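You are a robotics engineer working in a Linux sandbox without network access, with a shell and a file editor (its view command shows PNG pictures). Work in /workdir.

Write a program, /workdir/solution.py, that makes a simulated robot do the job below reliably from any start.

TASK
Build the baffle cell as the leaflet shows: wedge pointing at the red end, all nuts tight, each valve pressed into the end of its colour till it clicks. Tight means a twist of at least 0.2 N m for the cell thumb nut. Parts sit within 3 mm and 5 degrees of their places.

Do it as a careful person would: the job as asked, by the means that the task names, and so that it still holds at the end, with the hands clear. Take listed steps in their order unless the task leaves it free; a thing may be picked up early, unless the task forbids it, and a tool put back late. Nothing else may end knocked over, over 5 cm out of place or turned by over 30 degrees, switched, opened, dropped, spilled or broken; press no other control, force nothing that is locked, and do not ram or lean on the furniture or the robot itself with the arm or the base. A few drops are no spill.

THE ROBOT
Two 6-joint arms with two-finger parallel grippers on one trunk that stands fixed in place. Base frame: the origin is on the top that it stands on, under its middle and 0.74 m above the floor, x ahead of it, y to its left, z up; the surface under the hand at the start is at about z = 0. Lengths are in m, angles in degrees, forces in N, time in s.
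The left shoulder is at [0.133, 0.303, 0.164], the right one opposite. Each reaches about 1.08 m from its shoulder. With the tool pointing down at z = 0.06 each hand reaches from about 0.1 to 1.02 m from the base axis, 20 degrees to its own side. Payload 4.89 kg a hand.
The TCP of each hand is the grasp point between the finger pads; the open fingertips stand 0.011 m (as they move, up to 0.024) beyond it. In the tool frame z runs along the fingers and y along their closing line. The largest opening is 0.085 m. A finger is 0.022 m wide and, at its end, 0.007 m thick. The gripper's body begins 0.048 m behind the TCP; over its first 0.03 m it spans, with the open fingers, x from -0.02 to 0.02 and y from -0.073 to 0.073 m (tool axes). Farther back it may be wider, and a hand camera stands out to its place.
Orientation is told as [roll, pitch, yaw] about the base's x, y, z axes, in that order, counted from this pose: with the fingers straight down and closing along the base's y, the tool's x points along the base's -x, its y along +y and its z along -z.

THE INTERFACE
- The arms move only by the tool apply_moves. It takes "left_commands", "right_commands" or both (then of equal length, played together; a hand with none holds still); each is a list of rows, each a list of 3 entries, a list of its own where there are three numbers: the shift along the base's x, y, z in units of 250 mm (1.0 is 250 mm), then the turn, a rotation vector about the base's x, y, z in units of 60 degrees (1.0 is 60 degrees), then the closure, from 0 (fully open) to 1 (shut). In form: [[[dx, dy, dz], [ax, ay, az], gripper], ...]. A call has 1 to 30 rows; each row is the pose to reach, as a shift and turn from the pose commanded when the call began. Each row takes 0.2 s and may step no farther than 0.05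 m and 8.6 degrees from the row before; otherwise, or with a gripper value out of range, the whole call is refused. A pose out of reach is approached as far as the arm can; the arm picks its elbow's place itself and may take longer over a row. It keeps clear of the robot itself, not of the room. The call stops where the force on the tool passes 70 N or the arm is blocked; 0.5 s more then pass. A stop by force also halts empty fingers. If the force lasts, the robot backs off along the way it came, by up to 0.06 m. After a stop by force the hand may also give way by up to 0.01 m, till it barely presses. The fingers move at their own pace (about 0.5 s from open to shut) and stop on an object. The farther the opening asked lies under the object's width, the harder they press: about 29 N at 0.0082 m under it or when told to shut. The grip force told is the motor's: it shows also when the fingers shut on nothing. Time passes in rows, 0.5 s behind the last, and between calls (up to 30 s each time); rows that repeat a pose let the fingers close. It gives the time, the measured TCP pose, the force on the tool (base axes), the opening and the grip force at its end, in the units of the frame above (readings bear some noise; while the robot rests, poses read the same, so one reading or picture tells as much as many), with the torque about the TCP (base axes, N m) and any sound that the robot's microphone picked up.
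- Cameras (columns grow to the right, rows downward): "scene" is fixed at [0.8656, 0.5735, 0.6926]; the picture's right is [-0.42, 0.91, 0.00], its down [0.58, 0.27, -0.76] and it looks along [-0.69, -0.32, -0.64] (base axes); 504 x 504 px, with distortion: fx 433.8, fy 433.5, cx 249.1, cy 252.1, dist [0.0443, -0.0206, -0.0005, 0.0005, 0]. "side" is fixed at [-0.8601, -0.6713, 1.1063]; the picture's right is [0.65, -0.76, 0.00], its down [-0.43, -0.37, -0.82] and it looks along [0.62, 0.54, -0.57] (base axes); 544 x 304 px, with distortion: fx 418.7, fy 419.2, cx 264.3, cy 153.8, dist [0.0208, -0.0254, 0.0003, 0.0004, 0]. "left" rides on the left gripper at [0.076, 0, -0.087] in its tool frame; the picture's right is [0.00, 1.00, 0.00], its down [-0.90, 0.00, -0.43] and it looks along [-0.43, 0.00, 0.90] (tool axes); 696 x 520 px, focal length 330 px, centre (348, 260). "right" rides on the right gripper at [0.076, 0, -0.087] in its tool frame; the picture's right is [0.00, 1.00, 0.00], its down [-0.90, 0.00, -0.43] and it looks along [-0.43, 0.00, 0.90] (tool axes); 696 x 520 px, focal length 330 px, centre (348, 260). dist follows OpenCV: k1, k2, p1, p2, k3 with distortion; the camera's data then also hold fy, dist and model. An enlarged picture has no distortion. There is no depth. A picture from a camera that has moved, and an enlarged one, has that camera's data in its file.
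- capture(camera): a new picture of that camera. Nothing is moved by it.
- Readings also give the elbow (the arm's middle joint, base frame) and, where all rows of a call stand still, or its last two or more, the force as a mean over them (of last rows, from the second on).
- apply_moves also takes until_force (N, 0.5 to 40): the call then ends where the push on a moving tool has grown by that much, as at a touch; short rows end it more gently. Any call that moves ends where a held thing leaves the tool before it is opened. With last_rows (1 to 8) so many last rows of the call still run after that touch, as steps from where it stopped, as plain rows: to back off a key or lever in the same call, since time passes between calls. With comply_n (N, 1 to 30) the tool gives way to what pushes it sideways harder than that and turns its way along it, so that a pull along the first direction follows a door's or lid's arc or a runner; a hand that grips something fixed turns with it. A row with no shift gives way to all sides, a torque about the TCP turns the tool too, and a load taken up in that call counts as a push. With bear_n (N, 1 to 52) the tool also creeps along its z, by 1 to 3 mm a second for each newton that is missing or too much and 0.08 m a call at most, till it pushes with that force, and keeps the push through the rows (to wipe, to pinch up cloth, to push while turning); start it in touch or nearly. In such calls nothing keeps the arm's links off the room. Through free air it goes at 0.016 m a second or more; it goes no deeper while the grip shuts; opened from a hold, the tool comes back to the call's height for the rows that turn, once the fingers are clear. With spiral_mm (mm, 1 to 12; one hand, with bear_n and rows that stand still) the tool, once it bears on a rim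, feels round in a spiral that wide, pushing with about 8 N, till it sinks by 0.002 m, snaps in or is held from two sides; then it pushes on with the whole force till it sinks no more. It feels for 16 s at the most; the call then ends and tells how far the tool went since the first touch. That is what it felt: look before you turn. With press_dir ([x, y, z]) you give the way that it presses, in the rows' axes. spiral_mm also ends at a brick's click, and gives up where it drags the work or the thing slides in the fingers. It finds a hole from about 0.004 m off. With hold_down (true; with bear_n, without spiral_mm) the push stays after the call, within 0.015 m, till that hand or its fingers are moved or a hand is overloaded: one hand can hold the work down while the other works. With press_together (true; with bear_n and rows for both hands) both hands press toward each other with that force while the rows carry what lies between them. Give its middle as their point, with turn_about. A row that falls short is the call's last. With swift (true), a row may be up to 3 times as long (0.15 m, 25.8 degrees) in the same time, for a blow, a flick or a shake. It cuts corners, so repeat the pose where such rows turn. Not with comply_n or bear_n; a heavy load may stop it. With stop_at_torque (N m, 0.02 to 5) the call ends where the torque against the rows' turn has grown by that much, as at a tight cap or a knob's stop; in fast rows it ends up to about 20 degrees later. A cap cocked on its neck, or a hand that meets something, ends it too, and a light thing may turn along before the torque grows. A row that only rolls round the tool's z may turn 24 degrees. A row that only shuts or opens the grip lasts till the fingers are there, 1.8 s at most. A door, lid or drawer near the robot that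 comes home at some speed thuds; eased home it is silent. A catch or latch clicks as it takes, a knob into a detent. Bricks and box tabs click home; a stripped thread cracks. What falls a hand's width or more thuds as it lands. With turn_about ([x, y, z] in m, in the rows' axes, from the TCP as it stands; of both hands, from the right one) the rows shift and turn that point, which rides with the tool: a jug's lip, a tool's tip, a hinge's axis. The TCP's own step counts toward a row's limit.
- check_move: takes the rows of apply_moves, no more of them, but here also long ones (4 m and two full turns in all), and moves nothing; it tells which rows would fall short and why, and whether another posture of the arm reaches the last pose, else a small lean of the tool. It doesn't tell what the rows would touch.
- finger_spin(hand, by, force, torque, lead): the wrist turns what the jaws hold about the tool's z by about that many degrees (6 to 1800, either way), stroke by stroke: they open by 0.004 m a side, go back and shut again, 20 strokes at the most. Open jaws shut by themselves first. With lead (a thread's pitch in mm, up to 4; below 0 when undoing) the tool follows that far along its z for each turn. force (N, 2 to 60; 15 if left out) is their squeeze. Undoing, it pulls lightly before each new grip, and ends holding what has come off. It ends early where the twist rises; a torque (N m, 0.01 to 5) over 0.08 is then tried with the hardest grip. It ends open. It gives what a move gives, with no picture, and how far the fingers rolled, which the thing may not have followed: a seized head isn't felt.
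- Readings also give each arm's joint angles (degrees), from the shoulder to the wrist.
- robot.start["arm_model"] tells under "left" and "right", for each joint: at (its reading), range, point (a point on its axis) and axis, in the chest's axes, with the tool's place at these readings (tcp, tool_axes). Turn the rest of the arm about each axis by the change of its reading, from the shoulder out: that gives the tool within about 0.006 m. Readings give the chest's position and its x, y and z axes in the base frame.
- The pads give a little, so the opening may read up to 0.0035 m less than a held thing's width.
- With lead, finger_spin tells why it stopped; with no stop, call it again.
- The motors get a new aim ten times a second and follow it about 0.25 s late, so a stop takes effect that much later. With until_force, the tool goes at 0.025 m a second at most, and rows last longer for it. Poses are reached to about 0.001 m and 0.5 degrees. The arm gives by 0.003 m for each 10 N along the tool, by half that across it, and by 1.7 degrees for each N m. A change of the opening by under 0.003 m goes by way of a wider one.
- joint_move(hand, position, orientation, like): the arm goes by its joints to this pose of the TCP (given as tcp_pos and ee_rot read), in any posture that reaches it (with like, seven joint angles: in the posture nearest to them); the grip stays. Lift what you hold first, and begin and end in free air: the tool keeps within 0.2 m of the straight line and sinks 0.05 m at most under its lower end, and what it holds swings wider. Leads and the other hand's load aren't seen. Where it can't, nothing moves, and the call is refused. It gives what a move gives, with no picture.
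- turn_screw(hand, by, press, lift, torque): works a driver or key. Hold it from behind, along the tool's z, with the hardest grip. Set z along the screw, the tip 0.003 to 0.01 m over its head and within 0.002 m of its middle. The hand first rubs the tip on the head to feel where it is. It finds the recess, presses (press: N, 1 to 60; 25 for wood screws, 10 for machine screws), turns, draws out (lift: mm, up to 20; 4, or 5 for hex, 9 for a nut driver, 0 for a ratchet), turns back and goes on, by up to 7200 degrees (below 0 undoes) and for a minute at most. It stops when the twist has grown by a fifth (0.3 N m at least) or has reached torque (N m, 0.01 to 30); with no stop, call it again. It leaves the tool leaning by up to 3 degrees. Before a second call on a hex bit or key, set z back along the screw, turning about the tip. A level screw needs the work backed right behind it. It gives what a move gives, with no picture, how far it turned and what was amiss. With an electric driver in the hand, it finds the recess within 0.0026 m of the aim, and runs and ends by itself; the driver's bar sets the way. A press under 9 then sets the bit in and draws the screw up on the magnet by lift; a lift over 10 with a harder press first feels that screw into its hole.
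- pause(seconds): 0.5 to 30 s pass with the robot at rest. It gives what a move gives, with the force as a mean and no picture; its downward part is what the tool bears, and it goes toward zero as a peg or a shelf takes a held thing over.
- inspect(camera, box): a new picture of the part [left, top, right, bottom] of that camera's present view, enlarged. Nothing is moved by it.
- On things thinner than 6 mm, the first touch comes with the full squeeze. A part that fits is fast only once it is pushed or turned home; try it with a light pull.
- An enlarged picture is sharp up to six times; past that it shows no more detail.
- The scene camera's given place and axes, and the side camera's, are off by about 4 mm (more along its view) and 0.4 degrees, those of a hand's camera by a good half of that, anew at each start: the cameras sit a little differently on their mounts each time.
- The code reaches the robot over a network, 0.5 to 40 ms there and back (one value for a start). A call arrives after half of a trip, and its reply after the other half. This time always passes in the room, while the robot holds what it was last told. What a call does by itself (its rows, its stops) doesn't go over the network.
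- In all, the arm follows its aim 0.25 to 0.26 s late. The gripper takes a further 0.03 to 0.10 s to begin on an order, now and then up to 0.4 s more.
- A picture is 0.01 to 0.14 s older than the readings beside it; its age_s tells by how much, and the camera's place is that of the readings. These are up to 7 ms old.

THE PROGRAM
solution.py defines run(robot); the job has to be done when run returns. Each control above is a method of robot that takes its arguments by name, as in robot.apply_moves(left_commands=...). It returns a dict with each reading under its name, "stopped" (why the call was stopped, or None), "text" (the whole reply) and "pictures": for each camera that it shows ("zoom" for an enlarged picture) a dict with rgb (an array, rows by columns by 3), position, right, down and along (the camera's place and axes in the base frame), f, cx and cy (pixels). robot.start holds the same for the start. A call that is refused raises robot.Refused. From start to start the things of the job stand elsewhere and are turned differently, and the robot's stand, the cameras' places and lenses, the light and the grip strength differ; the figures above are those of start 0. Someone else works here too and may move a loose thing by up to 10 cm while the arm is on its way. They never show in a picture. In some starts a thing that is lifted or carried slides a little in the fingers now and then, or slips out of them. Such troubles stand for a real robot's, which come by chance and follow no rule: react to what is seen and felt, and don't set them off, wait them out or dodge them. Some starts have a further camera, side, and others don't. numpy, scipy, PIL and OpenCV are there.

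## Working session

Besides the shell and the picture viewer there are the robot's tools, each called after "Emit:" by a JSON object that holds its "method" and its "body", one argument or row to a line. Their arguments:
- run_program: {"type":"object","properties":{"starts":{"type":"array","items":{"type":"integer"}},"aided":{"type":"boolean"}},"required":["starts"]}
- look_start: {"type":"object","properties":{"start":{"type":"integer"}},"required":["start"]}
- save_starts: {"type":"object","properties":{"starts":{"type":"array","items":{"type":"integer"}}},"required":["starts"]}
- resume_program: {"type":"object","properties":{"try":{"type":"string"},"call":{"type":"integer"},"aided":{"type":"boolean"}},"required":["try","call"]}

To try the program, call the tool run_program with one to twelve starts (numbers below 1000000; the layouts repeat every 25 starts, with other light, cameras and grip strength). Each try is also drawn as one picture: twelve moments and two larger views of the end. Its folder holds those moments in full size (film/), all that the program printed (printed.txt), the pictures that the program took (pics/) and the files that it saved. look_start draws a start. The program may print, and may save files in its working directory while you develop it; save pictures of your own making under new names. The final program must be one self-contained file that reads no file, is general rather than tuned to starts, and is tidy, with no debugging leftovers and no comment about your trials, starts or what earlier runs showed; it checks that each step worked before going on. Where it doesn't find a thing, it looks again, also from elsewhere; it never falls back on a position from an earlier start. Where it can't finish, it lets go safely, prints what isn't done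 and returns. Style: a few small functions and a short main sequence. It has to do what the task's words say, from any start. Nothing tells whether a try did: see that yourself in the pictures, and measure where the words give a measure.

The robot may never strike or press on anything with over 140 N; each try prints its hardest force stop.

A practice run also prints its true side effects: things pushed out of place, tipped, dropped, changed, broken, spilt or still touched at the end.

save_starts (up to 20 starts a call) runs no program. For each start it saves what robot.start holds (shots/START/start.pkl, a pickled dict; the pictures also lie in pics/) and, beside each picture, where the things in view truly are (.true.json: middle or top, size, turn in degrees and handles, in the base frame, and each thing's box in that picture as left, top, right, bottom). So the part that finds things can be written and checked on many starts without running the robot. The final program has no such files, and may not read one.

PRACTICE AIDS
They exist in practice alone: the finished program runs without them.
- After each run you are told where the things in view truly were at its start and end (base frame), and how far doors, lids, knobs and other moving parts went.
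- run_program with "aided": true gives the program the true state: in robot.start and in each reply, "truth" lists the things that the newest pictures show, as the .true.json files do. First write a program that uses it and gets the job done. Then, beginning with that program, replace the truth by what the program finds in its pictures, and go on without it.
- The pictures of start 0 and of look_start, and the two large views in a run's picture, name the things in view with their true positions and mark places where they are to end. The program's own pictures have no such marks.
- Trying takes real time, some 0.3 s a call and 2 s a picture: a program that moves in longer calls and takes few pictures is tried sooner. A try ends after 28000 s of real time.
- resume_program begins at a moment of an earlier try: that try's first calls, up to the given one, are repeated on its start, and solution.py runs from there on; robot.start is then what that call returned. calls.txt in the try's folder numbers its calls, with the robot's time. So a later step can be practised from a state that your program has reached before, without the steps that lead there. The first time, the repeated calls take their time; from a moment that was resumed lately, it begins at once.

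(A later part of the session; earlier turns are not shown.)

```bash
cd /workdir; cat src/40_body.py src/50_arm.py src/60_bench.py
```

```text
# ---------------------------------------------------------------- the robot's own body

DOWN = np.diag([-1.0, 1, -1, 1])                   # the tool's axes with the fingers straight down
CAMERA = shift(0.0757, 0, -0.0872) @ turn(y=-25.5) @ turn(z=90)
FULL_OPENING = 0.085
UPPER_ARM, FOREARM, SHOULDER_ASIDE, WRIST_ASIDE, WRIST_AHEAD, HAND = 0.425, 0.392, 0.138, 0.134, 0.1, 0.242
LINK_RADII = np.repeat([0.063, 0.066, 0.056, 0.06, 0.046, 0.048, 0.048, 0.044], 6)
INNER_LINKS, MOVING_LINKS, WRIST_LINKS = slice(0, 18), slice(12, None), slice(30, None)
TRUNK = Shape([rod(100, 0, 90), box(190, 56, 85, 112, x=-20), Solid(circle(32, 110), circle(32, 900, x=-210))])


def fingertip_reach(opening):
    """How far the fingertips stand beyond the TCP."""
    return 0.0243 - 2.7 * (opening - 0.015) ** 2


@functools.cache
def hand_shape(opening):
    """The gripper in the tool frame, for an opening in whole mm. The camera comes last."""
    tip, inner = fingertip_reach(opening * MM) / MM, opening / 2
    fingers = [solid for side in (-1, 1) for solid in (
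        box(22, 7.5, tip - 38, tip, y=side * (inner + 3.75)),
        box(17, 8, tip - 38, tip - 6, y=side * (inner + 11)),
        box(32, 33, -48, tip - 38, y=side * (inner + 16)))]
    return Shape([*fingers, box(40, 112 + 0.42 * opening, -92, -48), box(96, 76, -150, -78, x=-10),
                  box(42, 32, -118, -78, x=82)])


@functools.cache
def skin(shape):
    """Points spread over the edges of a shape, about 5 mm apart."""
    points = np.vstack([shape.corners] + [solid.edges[:, :3] for solid in shape.solids])
    return points[np.unique(np.round(points / (5 * MM)), axis=0, return_index=True)[1]]


class Posture:
    """Where an arm's links lie for a tool pose, with the elbow up. side: 1 right arm, -1 left."""

    def __init__(self, foot, side, pose):
        fingers = pose[:3, 2]
        wrist = pose[:3, 3] - HAND * fingers
        out = wrist - foot
        self.radius = np.hypot(out[0], out[1])
        heading = np.arctan2(out[1], out[0]) - side * np.arcsin(min(1, WRIST_ASIDE / self.radius))
        ahead = np.array([np.cos(heading), np.sin(heading), 0])
        aside = side * np.array([-ahead[1], ahead[0], 0])
        self.neck = side * unit(np.cross(fingers, aside))
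        self.roll = np.degrees(np.arctan2(self.neck @ pose[:3, 1], -self.neck @ pose[:3, 0]))
        knuckle = wrist - WRIST_AHEAD * self.neck
        forearm_end = knuckle - WRIST_ASIDE * aside
        span = np.linalg.norm(forearm_end - foot)
        cosine = (UPPER_ARM ** 2 + span ** 2 - FOREARM ** 2) / (2 * UPPER_ARM * span)
        rise = np.arctan2((forearm_end - foot)[2], (forearm_end - foot) @ ahead) + np.arccos(np.clip(cosine, -1, 1))
        elbow = foot + UPPER_ARM * (np.cos(rise) * ahead + np.sin(rise) * UP)
        joints = np.array([foot * [1, 1, 0.2], foot, foot + SHOULDER_ASIDE * aside, elbow + SHOULDER_ASIDE * aside,
                           elbow, forearm_end, knuckle, wrist, wrist + 0.13 * fingers])
        shares = np.linspace(0, 1, 6)[:, None]
        self.balls = (joints[:-1, None] * (1 - shares) + joints[1:, None] * shares).reshape(-1, 3)
        self.possible = (self.radius > WRIST_ASIDE + 0.04 and 0.165 < span < 0.8 and abs(self.roll) < 168
                         and abs(heading) < 2.6 and abs(fingers @ aside) < 0.85 and self.neck @ ahead > 0)

    def distance(self, points, links=slice(None)):
        return (cdist(points, self.balls[links]) - LINK_RADII[links]).min(1)

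    def hides(self, pose, points, eye):
        rays, balls = unit(points - eye), apply(pose, self.balls) - eye
        along = np.clip(rays @ balls.T, 0, np.linalg.norm(points - eye, axis=1)[:, None])
        return (np.sum(balls ** 2, 1) - along ** 2 < (1.25 * LINK_RADII) ** 2).any(1)
# ---------------------------------------------------------------- driving an arm

GIVE = 0.0003                                      # how far the arm yields for each newton


class Setback(Exception):
    """A step did not go as it should."""


class Lost(Setback):
    """A thing is not where it was last seen."""


def between(start, end, share):
    offset, rotation = difference(start, end)
    return moved(start, offset * share, rotation * share)


def in_steps(start, poses, length, angle):
    """The straight ways through some poses, cut into steps no longer than a length and an angle."""
    steps = []
    for first, second in zip([start, *poses], poses):
        count = int(np.ceil(max(np.divide(gap(first, second), (length, angle))) - 1e-6))
        steps += [between(first, second, (i + 1) / count) for i in range(count)]
    return steps


def camera_pose(picture):
    pose = shift(*picture["position"])
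    pose[:3, :3] = Rotation.from_matrix(np.c_[picture["right"], picture["down"], picture["along"]]).as_matrix()
    return pose


class Arm:
    """One arm with its gripper and camera. Its poses are told in the frame of its camera's readings."""

    def __init__(self, robot, name):
        self.robot, self.name, self.side = robot, name, 1 if name == "right" else -1
        self.foot = np.add(robot.start["chest position"], robot.start["arm_model"][name]["point"][0])
        self.parked = shift(*(self.foot + [-0.1, self.side * 0.2, 0.3])) @ turn(z=self.side * 90) @ DOWN
        self.mount = np.eye(4)                     # how the camera truly sits, from where it is said to
        self.calibrated = False
        self.bias = np.zeros(3)                    # from the TCP's reading to what the camera's reading implies
        self.closure = 0.0
        self.held, self.load = None, None          # the thing in the hand, and its pose in the tool's frame
        self.sounds = ""
        self.read(robot.start)

    def read(self, reply):
        self.reply = reply
        self.sounds += "".join(line for line in reply["text"].splitlines() if line.startswith("heard"))
        self.width = reply[f"{self.name}_grip_width"]
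        self.pose = shift(*(reply[f"{self.name}_tcp_pos"] + self.bias))
        self.pose[:3, :3] = Rotation.from_euler("xyz", reply[f"{self.name}_ee_rot"], degrees=True).as_matrix()
        self.pose = self.meant = self.pose @ DOWN  # meant: the pose last commanded, as well as it is known
        if self.held:
            self.held.pose = self.pose @ self.load
        return reply

    def posture(self, pose):
        return Posture(self.foot, self.side, pose)

    def rows(self, poses):
        rows, last = [], np.zeros(3)
        for pose in poses:
            offset, rotation = difference(self.meant, pose)
            last = min(rotation, rotation - 360 * unit(rotation), key=lambda r: np.linalg.norm(r - last))
            rows.append([(offset / 0.25).tolist(), (last / 60).tolist(), float(self.closure)])
        return {f"{self.name}_commands": rows}

    def play(self, poses, **options):
        """One call through some poses; tells why it was stopped, if it was."""
        stopped = self.read(self.robot.apply_moves(**self.rows(poses), **options))["stopped"]
        if not stopped and gap(self.pose, poses[-1])[0] < 0.003:
            self.meant = between(poses[-1], self.pose, 0.35)  # most of what a move leaves over is chance
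        return stopped

    def reaches(self, poses):
        """Ask the robot whether it can follow some poses from where it stands."""
        poses = poses if len(poses) <= 30 else [poses[i] for i in np.linspace(0, len(poses) - 1, 30).astype(int)]
        try:
            return "fall short" not in self.robot.check_move(**self.rows(poses))["text"]
        except self.robot.Refused:
            return False

    def follow(self, poses, step=0.04, **options):
        """Move through free air and come to rest."""
        goal = poses[-1]
        for _ in range(20):
            steps = in_steps(self.meant, poses, step, 7.5) or [goal]
            steps, poses = steps[:26], steps[26:]
            stopped = self.play(steps + [goal] * (0 if poses else 4), **options)
            short = gap(self.pose, steps[-1])[0]
            if stopped or short > 0.03:
                raise Setback(f"the {self.name} arm {stopped or 'fell short'}")
            if not poses and short < 0.004:
                return
            poses = poses or [goal]
        raise Setback(f"the {self.name} arm fell short")

    def aim(self, target):
        """Come down gently to a pose in short stages, each of which corrects the last."""
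        for height in (0.006, 0.003, 0):
            self.follow([moved(target, height * UP)], step=0.01, until_force=12)

    def feel(self, target, force):
        """Move slowly toward a pose; tells whether a touch ended the move."""
        steps = in_steps(self.meant, [target], max(0.003, gap(self.meant, target)[0] / 26), 3)
        return bool(self.play(steps + [target] * 3, until_force=force))

    def bear_down(self, force, **options):
        self.play([self.meant] * 4, bear_n=force, press_dir=[0, 0, -1], **options)

    def ease(self):
        """Take the weight of the arm off what it rests on."""
        push = self.reply[f"{self.name}_ft_force"][2]
        if push > 4:
            self.play([moved(self.meant, GIVE * push * UP)] * 3)

    def set_opening(self, opening):
        closure = float(np.clip(1 - opening / FULL_OPENING, 0, 1))
        if closure != self.closure:
            self.closure = closure
            self.play([self.meant] * 2)

    def view_at(self, pose, picture=None, screens=()):
        """What the camera sees with the tool at a pose; without a picture, only its field of view."""
        picture = picture or self.robot.start["pictures"][self.name]
        hand = Shape(hand_shape(round(self.width / MM)).solids[:-2])
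        return View(picture, pose @ CAMERA @ self.mount, [(hand, pose), *screens])

    def photograph(self, points=None, screens=()):
        """A picture from where the arm rests: the whole field, or enlarged round some points."""
        if points is None:
            picture = self.robot.capture(camera=self.name)["pictures"][self.name]
        else:
            field = self.view_at(self.pose)
            size = field.size
            pixels = np.clip(field.pixels(points), 0, size)
            half = size * np.clip((np.ptp(pixels, axis=0) / size).max() / 2 + 0.02, 1 / 11, 0.5)
            middle = np.clip((pixels.min(0) + pixels.max(0)) / 2, half, size - half)
            window = np.r_[middle - half, middle + half].astype(int).tolist()
            picture = self.robot.inspect(camera=self.name, box=window)["pictures"]["zoom"]
        pose = camera_pose(picture) @ inverse(CAMERA)
        offset = pose[:3, 3] - self.pose[:3, 3]
        self.bias, self.pose, self.meant = self.bias + offset, pose, moved(self.meant, offset)
        return self.view_at(pose, picture, screens)
# ---------------------------------------------------------------- what stands where, and the free ways between

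LINK_MARGIN = 0.01                                 # the links are known less well than the fingers
CROSSING_HEIGHTS = 0, 0.12, 0.16, 0.24, 0.36, 0.5


@dataclass(eq=False)
class Thing:
    kind: Kind
    pose: np.ndarray
    seat: np.ndarray = None                        # its pose in the cell's frame, once it is fitted


def parting(shape, pose, other, other_pose):
    """About how far two shapes are apart."""
    points, other_points = apply(pose, skin(shape)), apply(other_pose, skin(other))
    rough = max((points.min(0) - other_points.max(0)).max(), (other_points.min(0) - points.max(0)).max())
    if rough > 0.03:
        return rough
    return min(other.distance(other_pose, points).min(), shape.distance(pose, other_points).min())


def crossing(arm, start, end, push):
    """Poses from start to end that skirt the arm's own foot and keep the wrist off its limits."""
    ends = np.array([start[:3, 3], end[:3, 3]])
    radii = np.linalg.norm((ends - arm.foot)[:, :2], axis=1)
    rolls = [arm.posture(pose).roll for pose in (start, end)]
    poses = []
    for share in np.linspace(0, 1, 2 + int((gap(start, end)[0] + push) / 0.03 + np.ptp(rolls) / 7))[1:]:
        weights = np.array([1 - share, share])
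        out = (weights @ ends - arm.foot) * [1, 1, 0]
        outward = max(0, min(weights @ radii, 0.32) + push * np.sin(np.pi * share) - np.linalg.norm(out))
        fingers = unit(weights @ [start[:3, 2], end[:3, 2]])
        pose = moved(DOWN, weights @ ends + outward * unit(out), swing(-UP, fingers))
        poses.append(pose @ turn(z=weights @ rolls - arm.posture(pose).roll))
    return poses


class Bench:
    """The two arms and the things on the table, as last seen."""

    def __init__(self, robot):
        self.robot = robot
        self.arms = [Arm(robot, "left"), Arm(robot, "right")]
        self.cell = Thing(CELL, None)
        self.things = []
        self.handled = set()                       # the kinds of part that a hand has lifted
        self.misses = []                           # things that a close look did not find where they seemed to be

    def other(self, arm):
        return self.arms[arm is self.arms[0]]

    def obstacles(self, spared=()):
        return [(TRUNK, np.eye(4))] + [(thing.kind.shape, thing.pose) for thing in self.things if thing not in spared]

    def clearance(self, arm, pose, opening, spared=(), load=None, alone=False):
        """The least gap round an arm with its tool at a pose.

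        load: a held shape with its pose in the hand. alone: as it would be with the other arm parked.
        """
        own, idle = arm.posture(pose), self.other(arm)
        if not own.possible:
            return -1
        idle_pose = idle.parked if alone else idle.pose
        other = idle.posture(idle_pose)
        obstacles = [*self.obstacles(spared), (hand_shape(round(FULL_OPENING / MM)), idle_pose)]
        links, radii = own.balls[MOVING_LINKS], LINK_RADII[MOVING_LINKS] + LINK_MARGIN
        gaps = [(own.distance(own.balls[WRIST_LINKS], INNER_LINKS) - LINK_RADII[WRIST_LINKS]).min(),
                (other.distance(links) - radii).min(), (links[:, 2] - radii).min(),
                *[(shape.distance(place, links) - radii).min() for shape, place in obstacles]]
        bodies = [(hand_shape(round(opening / MM)), pose, LINK_MARGIN)]
        for shape, place, margin in bodies + ([(load[0], pose @ load[1], 0)] if load else []):
            points = apply(place, skin(shape))
            gaps += [points[:, 2].min(), own.distance(points, INNER_LINKS).min() - margin,
                     other.distance(points).min() - margin,
                     *[parting(shape, place, *obstacle) for obstacle in obstacles]]
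        return min(gaps)

    def room(self, arm, pose, alone=False):
        """The clearance of an arm with its fingers as they stand, and with what they hold."""
        load = arm.held and (arm.held.kind.shape, arm.load)
        return self.clearance(arm, pose, arm.width, [arm.held], load, alone)

    def routes(self, arm, goal):
        """The clear ways for an arm to a tool pose, the roomiest and plainest first."""
        start = arm.pose
        at_ends = max(min(self.room(arm, start), self.room(arm, goal)) - 0.003, -0.02)
        margins = sorted({min(margin, at_ends) for margin in (0.02, 0.008)}, reverse=True)
        for margin, back, height, push in itertools.product(margins, (0, 0.08), CROSSING_HEIGHTS, (0, 0.1, 0.2)):
            drawn = [pose @ shift(z=-back) for pose in (start, goal)]
            first, last = (moved(pose, UP * max(0, height - pose[2, 3])) for pose in drawn)
            way = [*in_steps(start, [drawn[0], first], 0.03, 9), *crossing(arm, first, last, push),
                   *in_steps(last, [drawn[1], goal], 0.03, 9)]
            if all(self.room(arm, pose) > margin for pose in way[::3] + way[1::3] + way[2::3]):
                yield way

    def route(self, arm, goal, onward=()):
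        """A clear way to a goal that the robot says it can follow, with some poses after it; or None."""
        ways = itertools.islice(self.routes(arm, goal), 3)
        return next((way for way in ways if arm.reaches([*way, *onward])), None)

    def travel(self, arm, goal):
        way = self.route(arm, goal)
        if way is None:
            raise Setback(f"the {arm.name} arm has no free way to {goal[:3, 3].round(2)}")
        arm.follow(way)

    def park(self, arm):
        """Fold an arm away, high up, with its shoulder turned off the table."""
        if gap(arm.pose, arm.parked)[0] > 0.01:
            self.travel(arm, arm.parked)

    def screens(self, thing):
        """What may stand between a camera and a thing."""
        near = [obstacle for obstacle in self.obstacles([thing])
                if parting(thing.kind.shape, thing.pose, *obstacle) < 0.05]
        return [(arm.posture(arm.pose), np.eye(4)) for arm in self.arms] + near

    def place(self, thing, pose):
        """Note where a thing is. What is fitted to the cell goes with it."""
        thing.pose = pose
        for part in self.things if thing is self.cell else ():
            if part.seat is not None:
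                part.pose = pose @ part.seat

    def loose(self, kind):
        return [thing for thing in self.things if thing.kind is kind and thing.seat is None]
```

```bash
cd /workdir; cat src/65_looking.py src/70_plans.py
```

```text
# ---------------------------------------------------------------- looking at things

FLAT = (5, 5, 0, 0, 0, 3)                          # spreads for fit(): sliding on the table, and free
LOOSE = (8, 8, 4, 4, 4, 15)
RECOGNISED = 0.45                                  # the least match that shows a thing to be there


def surroundings(thing, margin):
    """Points round a thing, for a picture that takes in a margin."""
    corners = apply(thing.pose, thing.kind.shape.corners)
    return np.vstack([corners + margin * np.array(way) for way in itertools.product((-1, 1), (-1, 1), (0,))])


def close_ups(bench, arm, thing, margin):
    """Enlarged pictures of a thing: one, or one of each end of the cell."""
    if thing is bench.cell:
        frames = [apply(thing.pose, oblong(70, 120, 25, x)) for x in (-120, 120)]
    else:
        frames = [surroundings(thing, margin)]
    return [arm.photograph(frame, bench.screens(thing)) for frame in frames]


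def viewpoints(bench, arm, thing, height, end):
    """The clear tool poses from which an arm's camera sees a thing from a height: all (0) or one end (-1, 1)."""
    edges, screens = thing.kind.shape.edges[::5, :3], bench.screens(thing)[2:]
    edges = apply(thing.pose, edges[edges[:, 0] * end >= 0])
    found = []
    for slant, yaw in itertools.product((0.75, 0.4) if thing.kind in VALVES else (0.33, 0.55), range(0, 360, 30)):
        seen_at = CAMERA[:3, 3] + height * np.array([-slant, 0, 1])
        pose = shift(*edges.mean(0)) @ turn(z=yaw) @ DOWN @ shift(*-seen_at)
        if bench.room(arm, pose, alone=True) > 0.015:
            view = arm.view_at(pose, screens=[(arm.posture(pose), np.eye(4)), *screens])
            found.append((view.shows(edges).mean(), pose))
        if yaw == 330 and sum(share > 0.65 for share, _ in found) > 5:
            break
    enough = 0.65 * max([0.5] + [share for share, _ in found])
    return [pose for share, pose in found if share > enough]


def walk_round(bench, arm, thing, stations, margin=0.015):
    """Close-ups of a thing from some stations (height, end), each from another side. One list for each."""
    bench.park(bench.other(arm))
    if not arm.held:
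        arm.set_opening(FULL_OPENING)
    visited = []

    def effort(pose):
        novelty = min([gap(pose, earlier)[1] for earlier in visited] + [90])
        return abs(arm.posture(pose).roll - arm.posture(arm.pose).roll) - 4 * novelty

    for station in stations:
        poses = sorted(viewpoints(bench, arm, thing, *station), key=effort)
        way = next(filter(None, (bench.route(arm, pose) for pose in poses[:4])), None)
        if way:
            arm.follow(way)
            visited.append(arm.pose)
            yield close_ups(bench, arm, thing, margin)


def calibrate(bench, arm):
    """Learn how an arm's camera sits by looking at the cell from far and near, and from several sides."""
    cell = bench.cell
    views = sum(walk_round(bench, arm, cell, ((0.3, 0), (0.15, -1), (0.28, 1), (0.15, 1), (0.28, -1))), [])
    if len(views) < 6:
        raise Setback(f"the {arm.name} camera has too few views of the cell")
    pose = fit(CELL.shape, cell.pose, views, FLAT, 0.012, camera_spread=(3, 3, 3, 0.4, 0.4, 0.4))
    if match(CELL.shape, pose, views) < RECOGNISED:
        raise Lost("the cell base is not where it was")
    bench.place(cell, pose)
    arm.mount, arm.calibrated = inverse(camera_pose(views[0].picture)) @ views[0].pose, True


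def recognise_valve(shape, guess, views):
    """A valve may stand, lean or lie: its cap tells its axis, and the rest how it is turned about that."""
    def about_cap(pose, *turns):
        poses = [pose @ to_cap @ first @ second @ inverse(to_cap) for first, second in itertools.product(*turns)]
        return [pose for pose in poses if tilt(pose) < 115]

    def best_of(poses):
        poses.sort(key=lambda pose: -support(shape, pose, views, MM))
        return best_fit(shape, poses[:6], views, LOOSE, 0.0015)

    cap, to_cap = Shape(shape.solids[:1]), shift(z=0.05)
    upright = fit(cap, shift(*(guess @ to_cap)[:3, 3]) @ inverse(to_cap), views, (10, 10, 20, 0, 0, 0), 0.012)
    starts = about_cap(upright, [turn(z=heading) for heading in range(0, 360, 45)], [turn(y=50), turn(y=95)])
    pose = best_fit(cap, [upright, *starts], views, (8, 8, 8, 20, 20, 20), 0.004)
    nudges = [turn(x, y) for x in (-5, 0, 5) for y in (-5, 0, 5)]
    pose = best_of(about_cap(pose, [*nudges, *[turn(x=180) @ nudge for nudge in nudges]],
                             [turn(z=angle) for angle in range(0, 90, 15)]))
    pose = best_of(about_cap(pose, nudges[4:5], [turn(z=angle) for angle in range(0, 360, 10)]))
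    return best_of(about_cap(pose, nudges, [turn(z=angle) for angle in range(0, 360, 90)]))


def recognise(kind, guess, views):
    """The pose of a thing that some views show near a guess."""
    if kind is CELL:
        return fit(kind.shape, guess, views, FLAT, 0.012)
    if kind in VALVES:
        pose = recognise_valve(kind.shape, guess, views)
    else:
        turns = range(0, 360, 30) if kind is WEDGE else (0,)
        pose = best_fit(kind.shape, [guess @ turn(z=angle) for angle in turns], views, LOOSE, 0.008)
    if tilt(pose) < 3:
        pose = moved(pose, UP * -pose[2, 3] * (pose[2, 3] < 2 * MM), swing(pose[:3, 2], UP))
        pose = fit(kind.shape, pose, views, FLAT, 0.002)
    return pose


def examine(bench, thing, arms=None):
    """Measure a thing from two sides, with the arm that is better placed for it."""
    def awkwardness(arm):
        parked = gap(arm.pose, arm.parked)[0] < 0.01
        return abs(np.linalg.norm((thing.pose[:3, 3] - arm.foot)[:2]) - 0.55) + 0.25 * parked

    stations = [(0.24 if thing is bench.cell else 0.2, 0)] * 2
    for arm in arms or sorted(bench.arms, key=awkwardness):
        stops = list(walk_round(bench, arm, thing, stations, 0.045 if thing.kind in VALVES else 0.015))
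        if len(stops) > 1:
            views = sum(stops, [])
            pose = recognise(thing.kind, thing.pose, views)
            if match(thing.kind.shape, pose, views) > RECOGNISED:
                return bench.place(thing, pose)
    bench.misses.append(Thing(thing.kind, thing.pose))
    raise Lost(f"the {thing.kind.name} is not where it was")


def confirm(bench, arm, thing, spread=FLAT):
    """Look at a thing from where the arm rests, and follow a small shift of it."""
    views = close_ups(bench, arm, thing, 0.008)
    pose = fit(thing.kind.shape, thing.pose, views, spread, 0.004)
    if match(thing.kind.shape, pose, views) < RECOGNISED:
        raise Lost(f"the {thing.kind.name} is not where it was")
    bench.place(thing, pose)


def overview(bench, attempt):
    """The table as both cameras see it from high up; each attempt looks from other places."""
    views = []
    for arm in bench.arms[::-1]:
        bench.park(bench.other(arm))
        arm.set_opening(FULL_OPENING)
        for y in (0.3, 0.02, -0.27) if arm.side > 0 else (0.62, 0.3, 0):
            x = (0.33, 0.39, 0.27)[attempt % 3]
            bench.travel(arm, shift(x, -arm.side * y, 0.36) @ turn(z=arm.side * 90) @ DOWN)
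            screens = [(each.posture(each.pose), np.eye(4)) for each in bench.arms]
            views.append(arm.photograph(screens=[*screens, (TRUNK, np.eye(4))]))
    return PlanView(views)


def note_things(bench, table):
    """Note where the cell and the loose things are in a plan view, be they on the table or on the cell."""
    bench.place(bench.cell, table.find(CELL, 0)[1])
    table.favour(bench.cell.pose[:3, 3])
    bench.things = [bench.cell] + [thing for thing in bench.things if thing.seat is not None]
    on_cell = CELL.shape.distance(bench.cell.pose, GRID + 0.006 * UP) < 0
    wanted = list(INVENTORY)
    for thing in bench.things:
        table.claim(thing.kind, thing.pose)
        wanted.remove(thing.kind)
    for kind in wanted:
        misses = [miss.pose[:3, 3] for miss in bench.misses if miss.kind is kind]
        trust = 0.6 ** sum(np.linalg.norm((GRID - place)[..., :2], axis=-1) < 0.025 for place in misses)
        if kind in VALVES:
            levels = [(height, 1) for height in (0.004, -0.02, -0.04, 0.024)]
        else:
            levels = [(0, ~on_cell)] + [(z, 0.8 * on_cell) for z in (0.013, 0.026, 0.04) if kind in bench.handled]
        score, pose = max((table.find(kind, height, trust * where) for height, where in levels), key=lambda found: found[0])
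        if score > 0.05:
            bench.things.append(Thing(kind, pose))
            table.claim(kind, pose)


def survey(bench, attempt):
    """Find everything afresh. The valves get a close look at once, as they may stand or lie."""
    note_things(bench, overview(bench, attempt))
    if all(arm.calibrated for arm in bench.arms):
        examine(bench, bench.cell)
    for arm in bench.arms:
        if not arm.calibrated:
            calibrate(bench, arm)
    for valve in bench.loose(RED_VALVE) + bench.loose(BLUE_VALVE):
        with suppress(Lost):
            examine(bench, valve)
# ---------------------------------------------------------------- choosing a hand and a grip

PLAY = 0.012                                       # how much wider than a part the fingers come to it
LIFT, HOVER = 0.015, 0.055                         # a part is lifted straight up, then drawn back to this far off
ENOUGH_ROOM = 0.006
LEANS = (0,), (15, -15, 30, -30), (45, -45, 58, -58)


@dataclass(eq=False)
class Transfer:
    """One way to take a thing to a goal."""
    arm: Arm
    grip: np.ndarray          # the tool's pose in the thing's frame
    width: float
    goal: np.ndarray
    merit: float


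def drawn_back(pose):
    return moved(pose, LIFT * UP) @ shift(z=LIFT - HOVER)


def grip_pose(kind, x, angle, width, lean):
    tips = max(kind.tips, 2 + 11 * np.sin(np.radians(abs(lean))))
    return shift(x * MM, 0, tips * MM) @ turn(z=angle) @ turn(y=lean) @ DOWN @ shift(z=-fingertip_reach(width * MM))


def transfers(bench, thing, pose, goals, grips, leans):
    """The ways to take a thing from a pose to one of some goals with room for the arm, the best first."""
    known = {}

    def merit_at(arm, low, high, opening, load):
        key = arm, opening, (low.round(4) + 0.0).tobytes()
        if key not in known:
            room = functools.partial(bench.clearance, arm, opening=opening, spared=[thing], alone=True)
            known[key] = None
            if room(low) > 0.5 * MM and room(high, load=load) > 2 * MM:
                known[key] = min(room(moved(low, 0.004 * UP)), ENOUGH_ROOM) / MM - abs(arm.posture(low).roll) / 150
        return known[key]

    found = []
    for arm, (x, angle, width), lean in itertools.product(bench.arms, grips, leans):
        grip = grip_pose(thing.kind, x, angle, width, lean)
        load = thing.kind.shape, inverse(grip)
        first = merit_at(arm, pose @ grip, drawn_back(pose @ grip), width * MM + PLAY, load)
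        for goal in goals if first is not None else ():
            second = merit_at(arm, goal @ grip, moved(goal @ grip, HOVER * UP), width * MM + PLAY / 2, load)
            if second is not None:
                effort = abs(lean) / 12 + abs(x) / 60 + gap(arm.pose, pose)[0]
                found.append(Transfer(arm, grip, width * MM, goal, first + second - effort))
    return sorted(found, key=lambda transfer: -transfer.merit)


def choose(bench, thing, goals, grips, lean_sets):
    """The best transfer that the robot itself says it can make, with the way to its start; or None."""
    for leans in lean_sets:
        for transfer in transfers(bench, thing, thing.pose, goals, grips, leans)[:5]:
            arm, start, end = transfer.arm, thing.pose @ transfer.grip, transfer.goal @ transfer.grip
            bench.park(bench.other(arm))
            arm.set_opening(transfer.width + PLAY)
            high = [moved(pose, 0.1 * UP) for pose in (drawn_back(start), end)]
            way = bench.route(arm, drawn_back(start), [start, start, high[0], *crossing(arm, *high, 0), end, end])
            if way:
                return transfer, way
    return None


def free_places(bench, thing):
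    """Poses on the bare table near the cell where a thing could be put, the nearest first."""
    places = [shift(x, bench.cell.pose[1, 3] + y) for x in (0.24, 0.31, 0.38) for y in np.arange(-0.35, 0.26, 0.05)]
    places.sort(key=lambda place: gap(place, thing.pose)[0])
    for place, angle in itertools.product(places, range(0, 360 // min(2, len(thing.kind.alike)), 45)):
        pose = place @ turn(z=angle)
        if all(parting(thing.kind.shape, pose, *obstacle) > 0.025 for obstacle in bench.obstacles([thing])):
            yield pose


def alike_poses(kind, pose):
    return [pose @ turn(z=angle) for angle in kind.alike]


def choose_detour(bench, thing, goals):
    """A transfer to a free place from which a thing is easy to take to its goal, with the way to its start."""
    kind = thing.kind
    handy = (pose for pose in free_places(bench, thing)
             if any(plan.merit > 8 for plan in transfers(bench, thing, pose, goals, kind.grips[:12], (0,))))
    for _ in range(3):
        rests = [pose for rest in itertools.islice(handy, 8) for pose in alike_poses(kind, rest)]
        plan = choose(bench, thing, rests, kind.grips + kind.end_grips, LEANS)
        if plan:
            return plan
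    raise Setback(f"no hand can get at the {kind.name}")


def choose_spin(bench, nut):
    """The arm with the most room to turn all round over a nut, and its grip with the wrist at mid travel."""
    def grip_at(arm, roll):
        grip = grip_pose(NUT, *NUT.grips[0], 0)
        return grip @ turn(z=roll - arm.posture(nut.pose @ grip).roll)

    def merit(arm):
        room = min(bench.clearance(arm, nut.pose @ grip_at(arm, roll), 0.04, [nut, bench.cell], alone=True)
                   for roll in range(-160, 161, 40))
        return min(room, ENOUGH_ROOM) / MM - gap(arm.pose, nut.pose)[0]

    arm = max(bench.arms, key=merit)
    return arm, grip_at(arm, 0)
```

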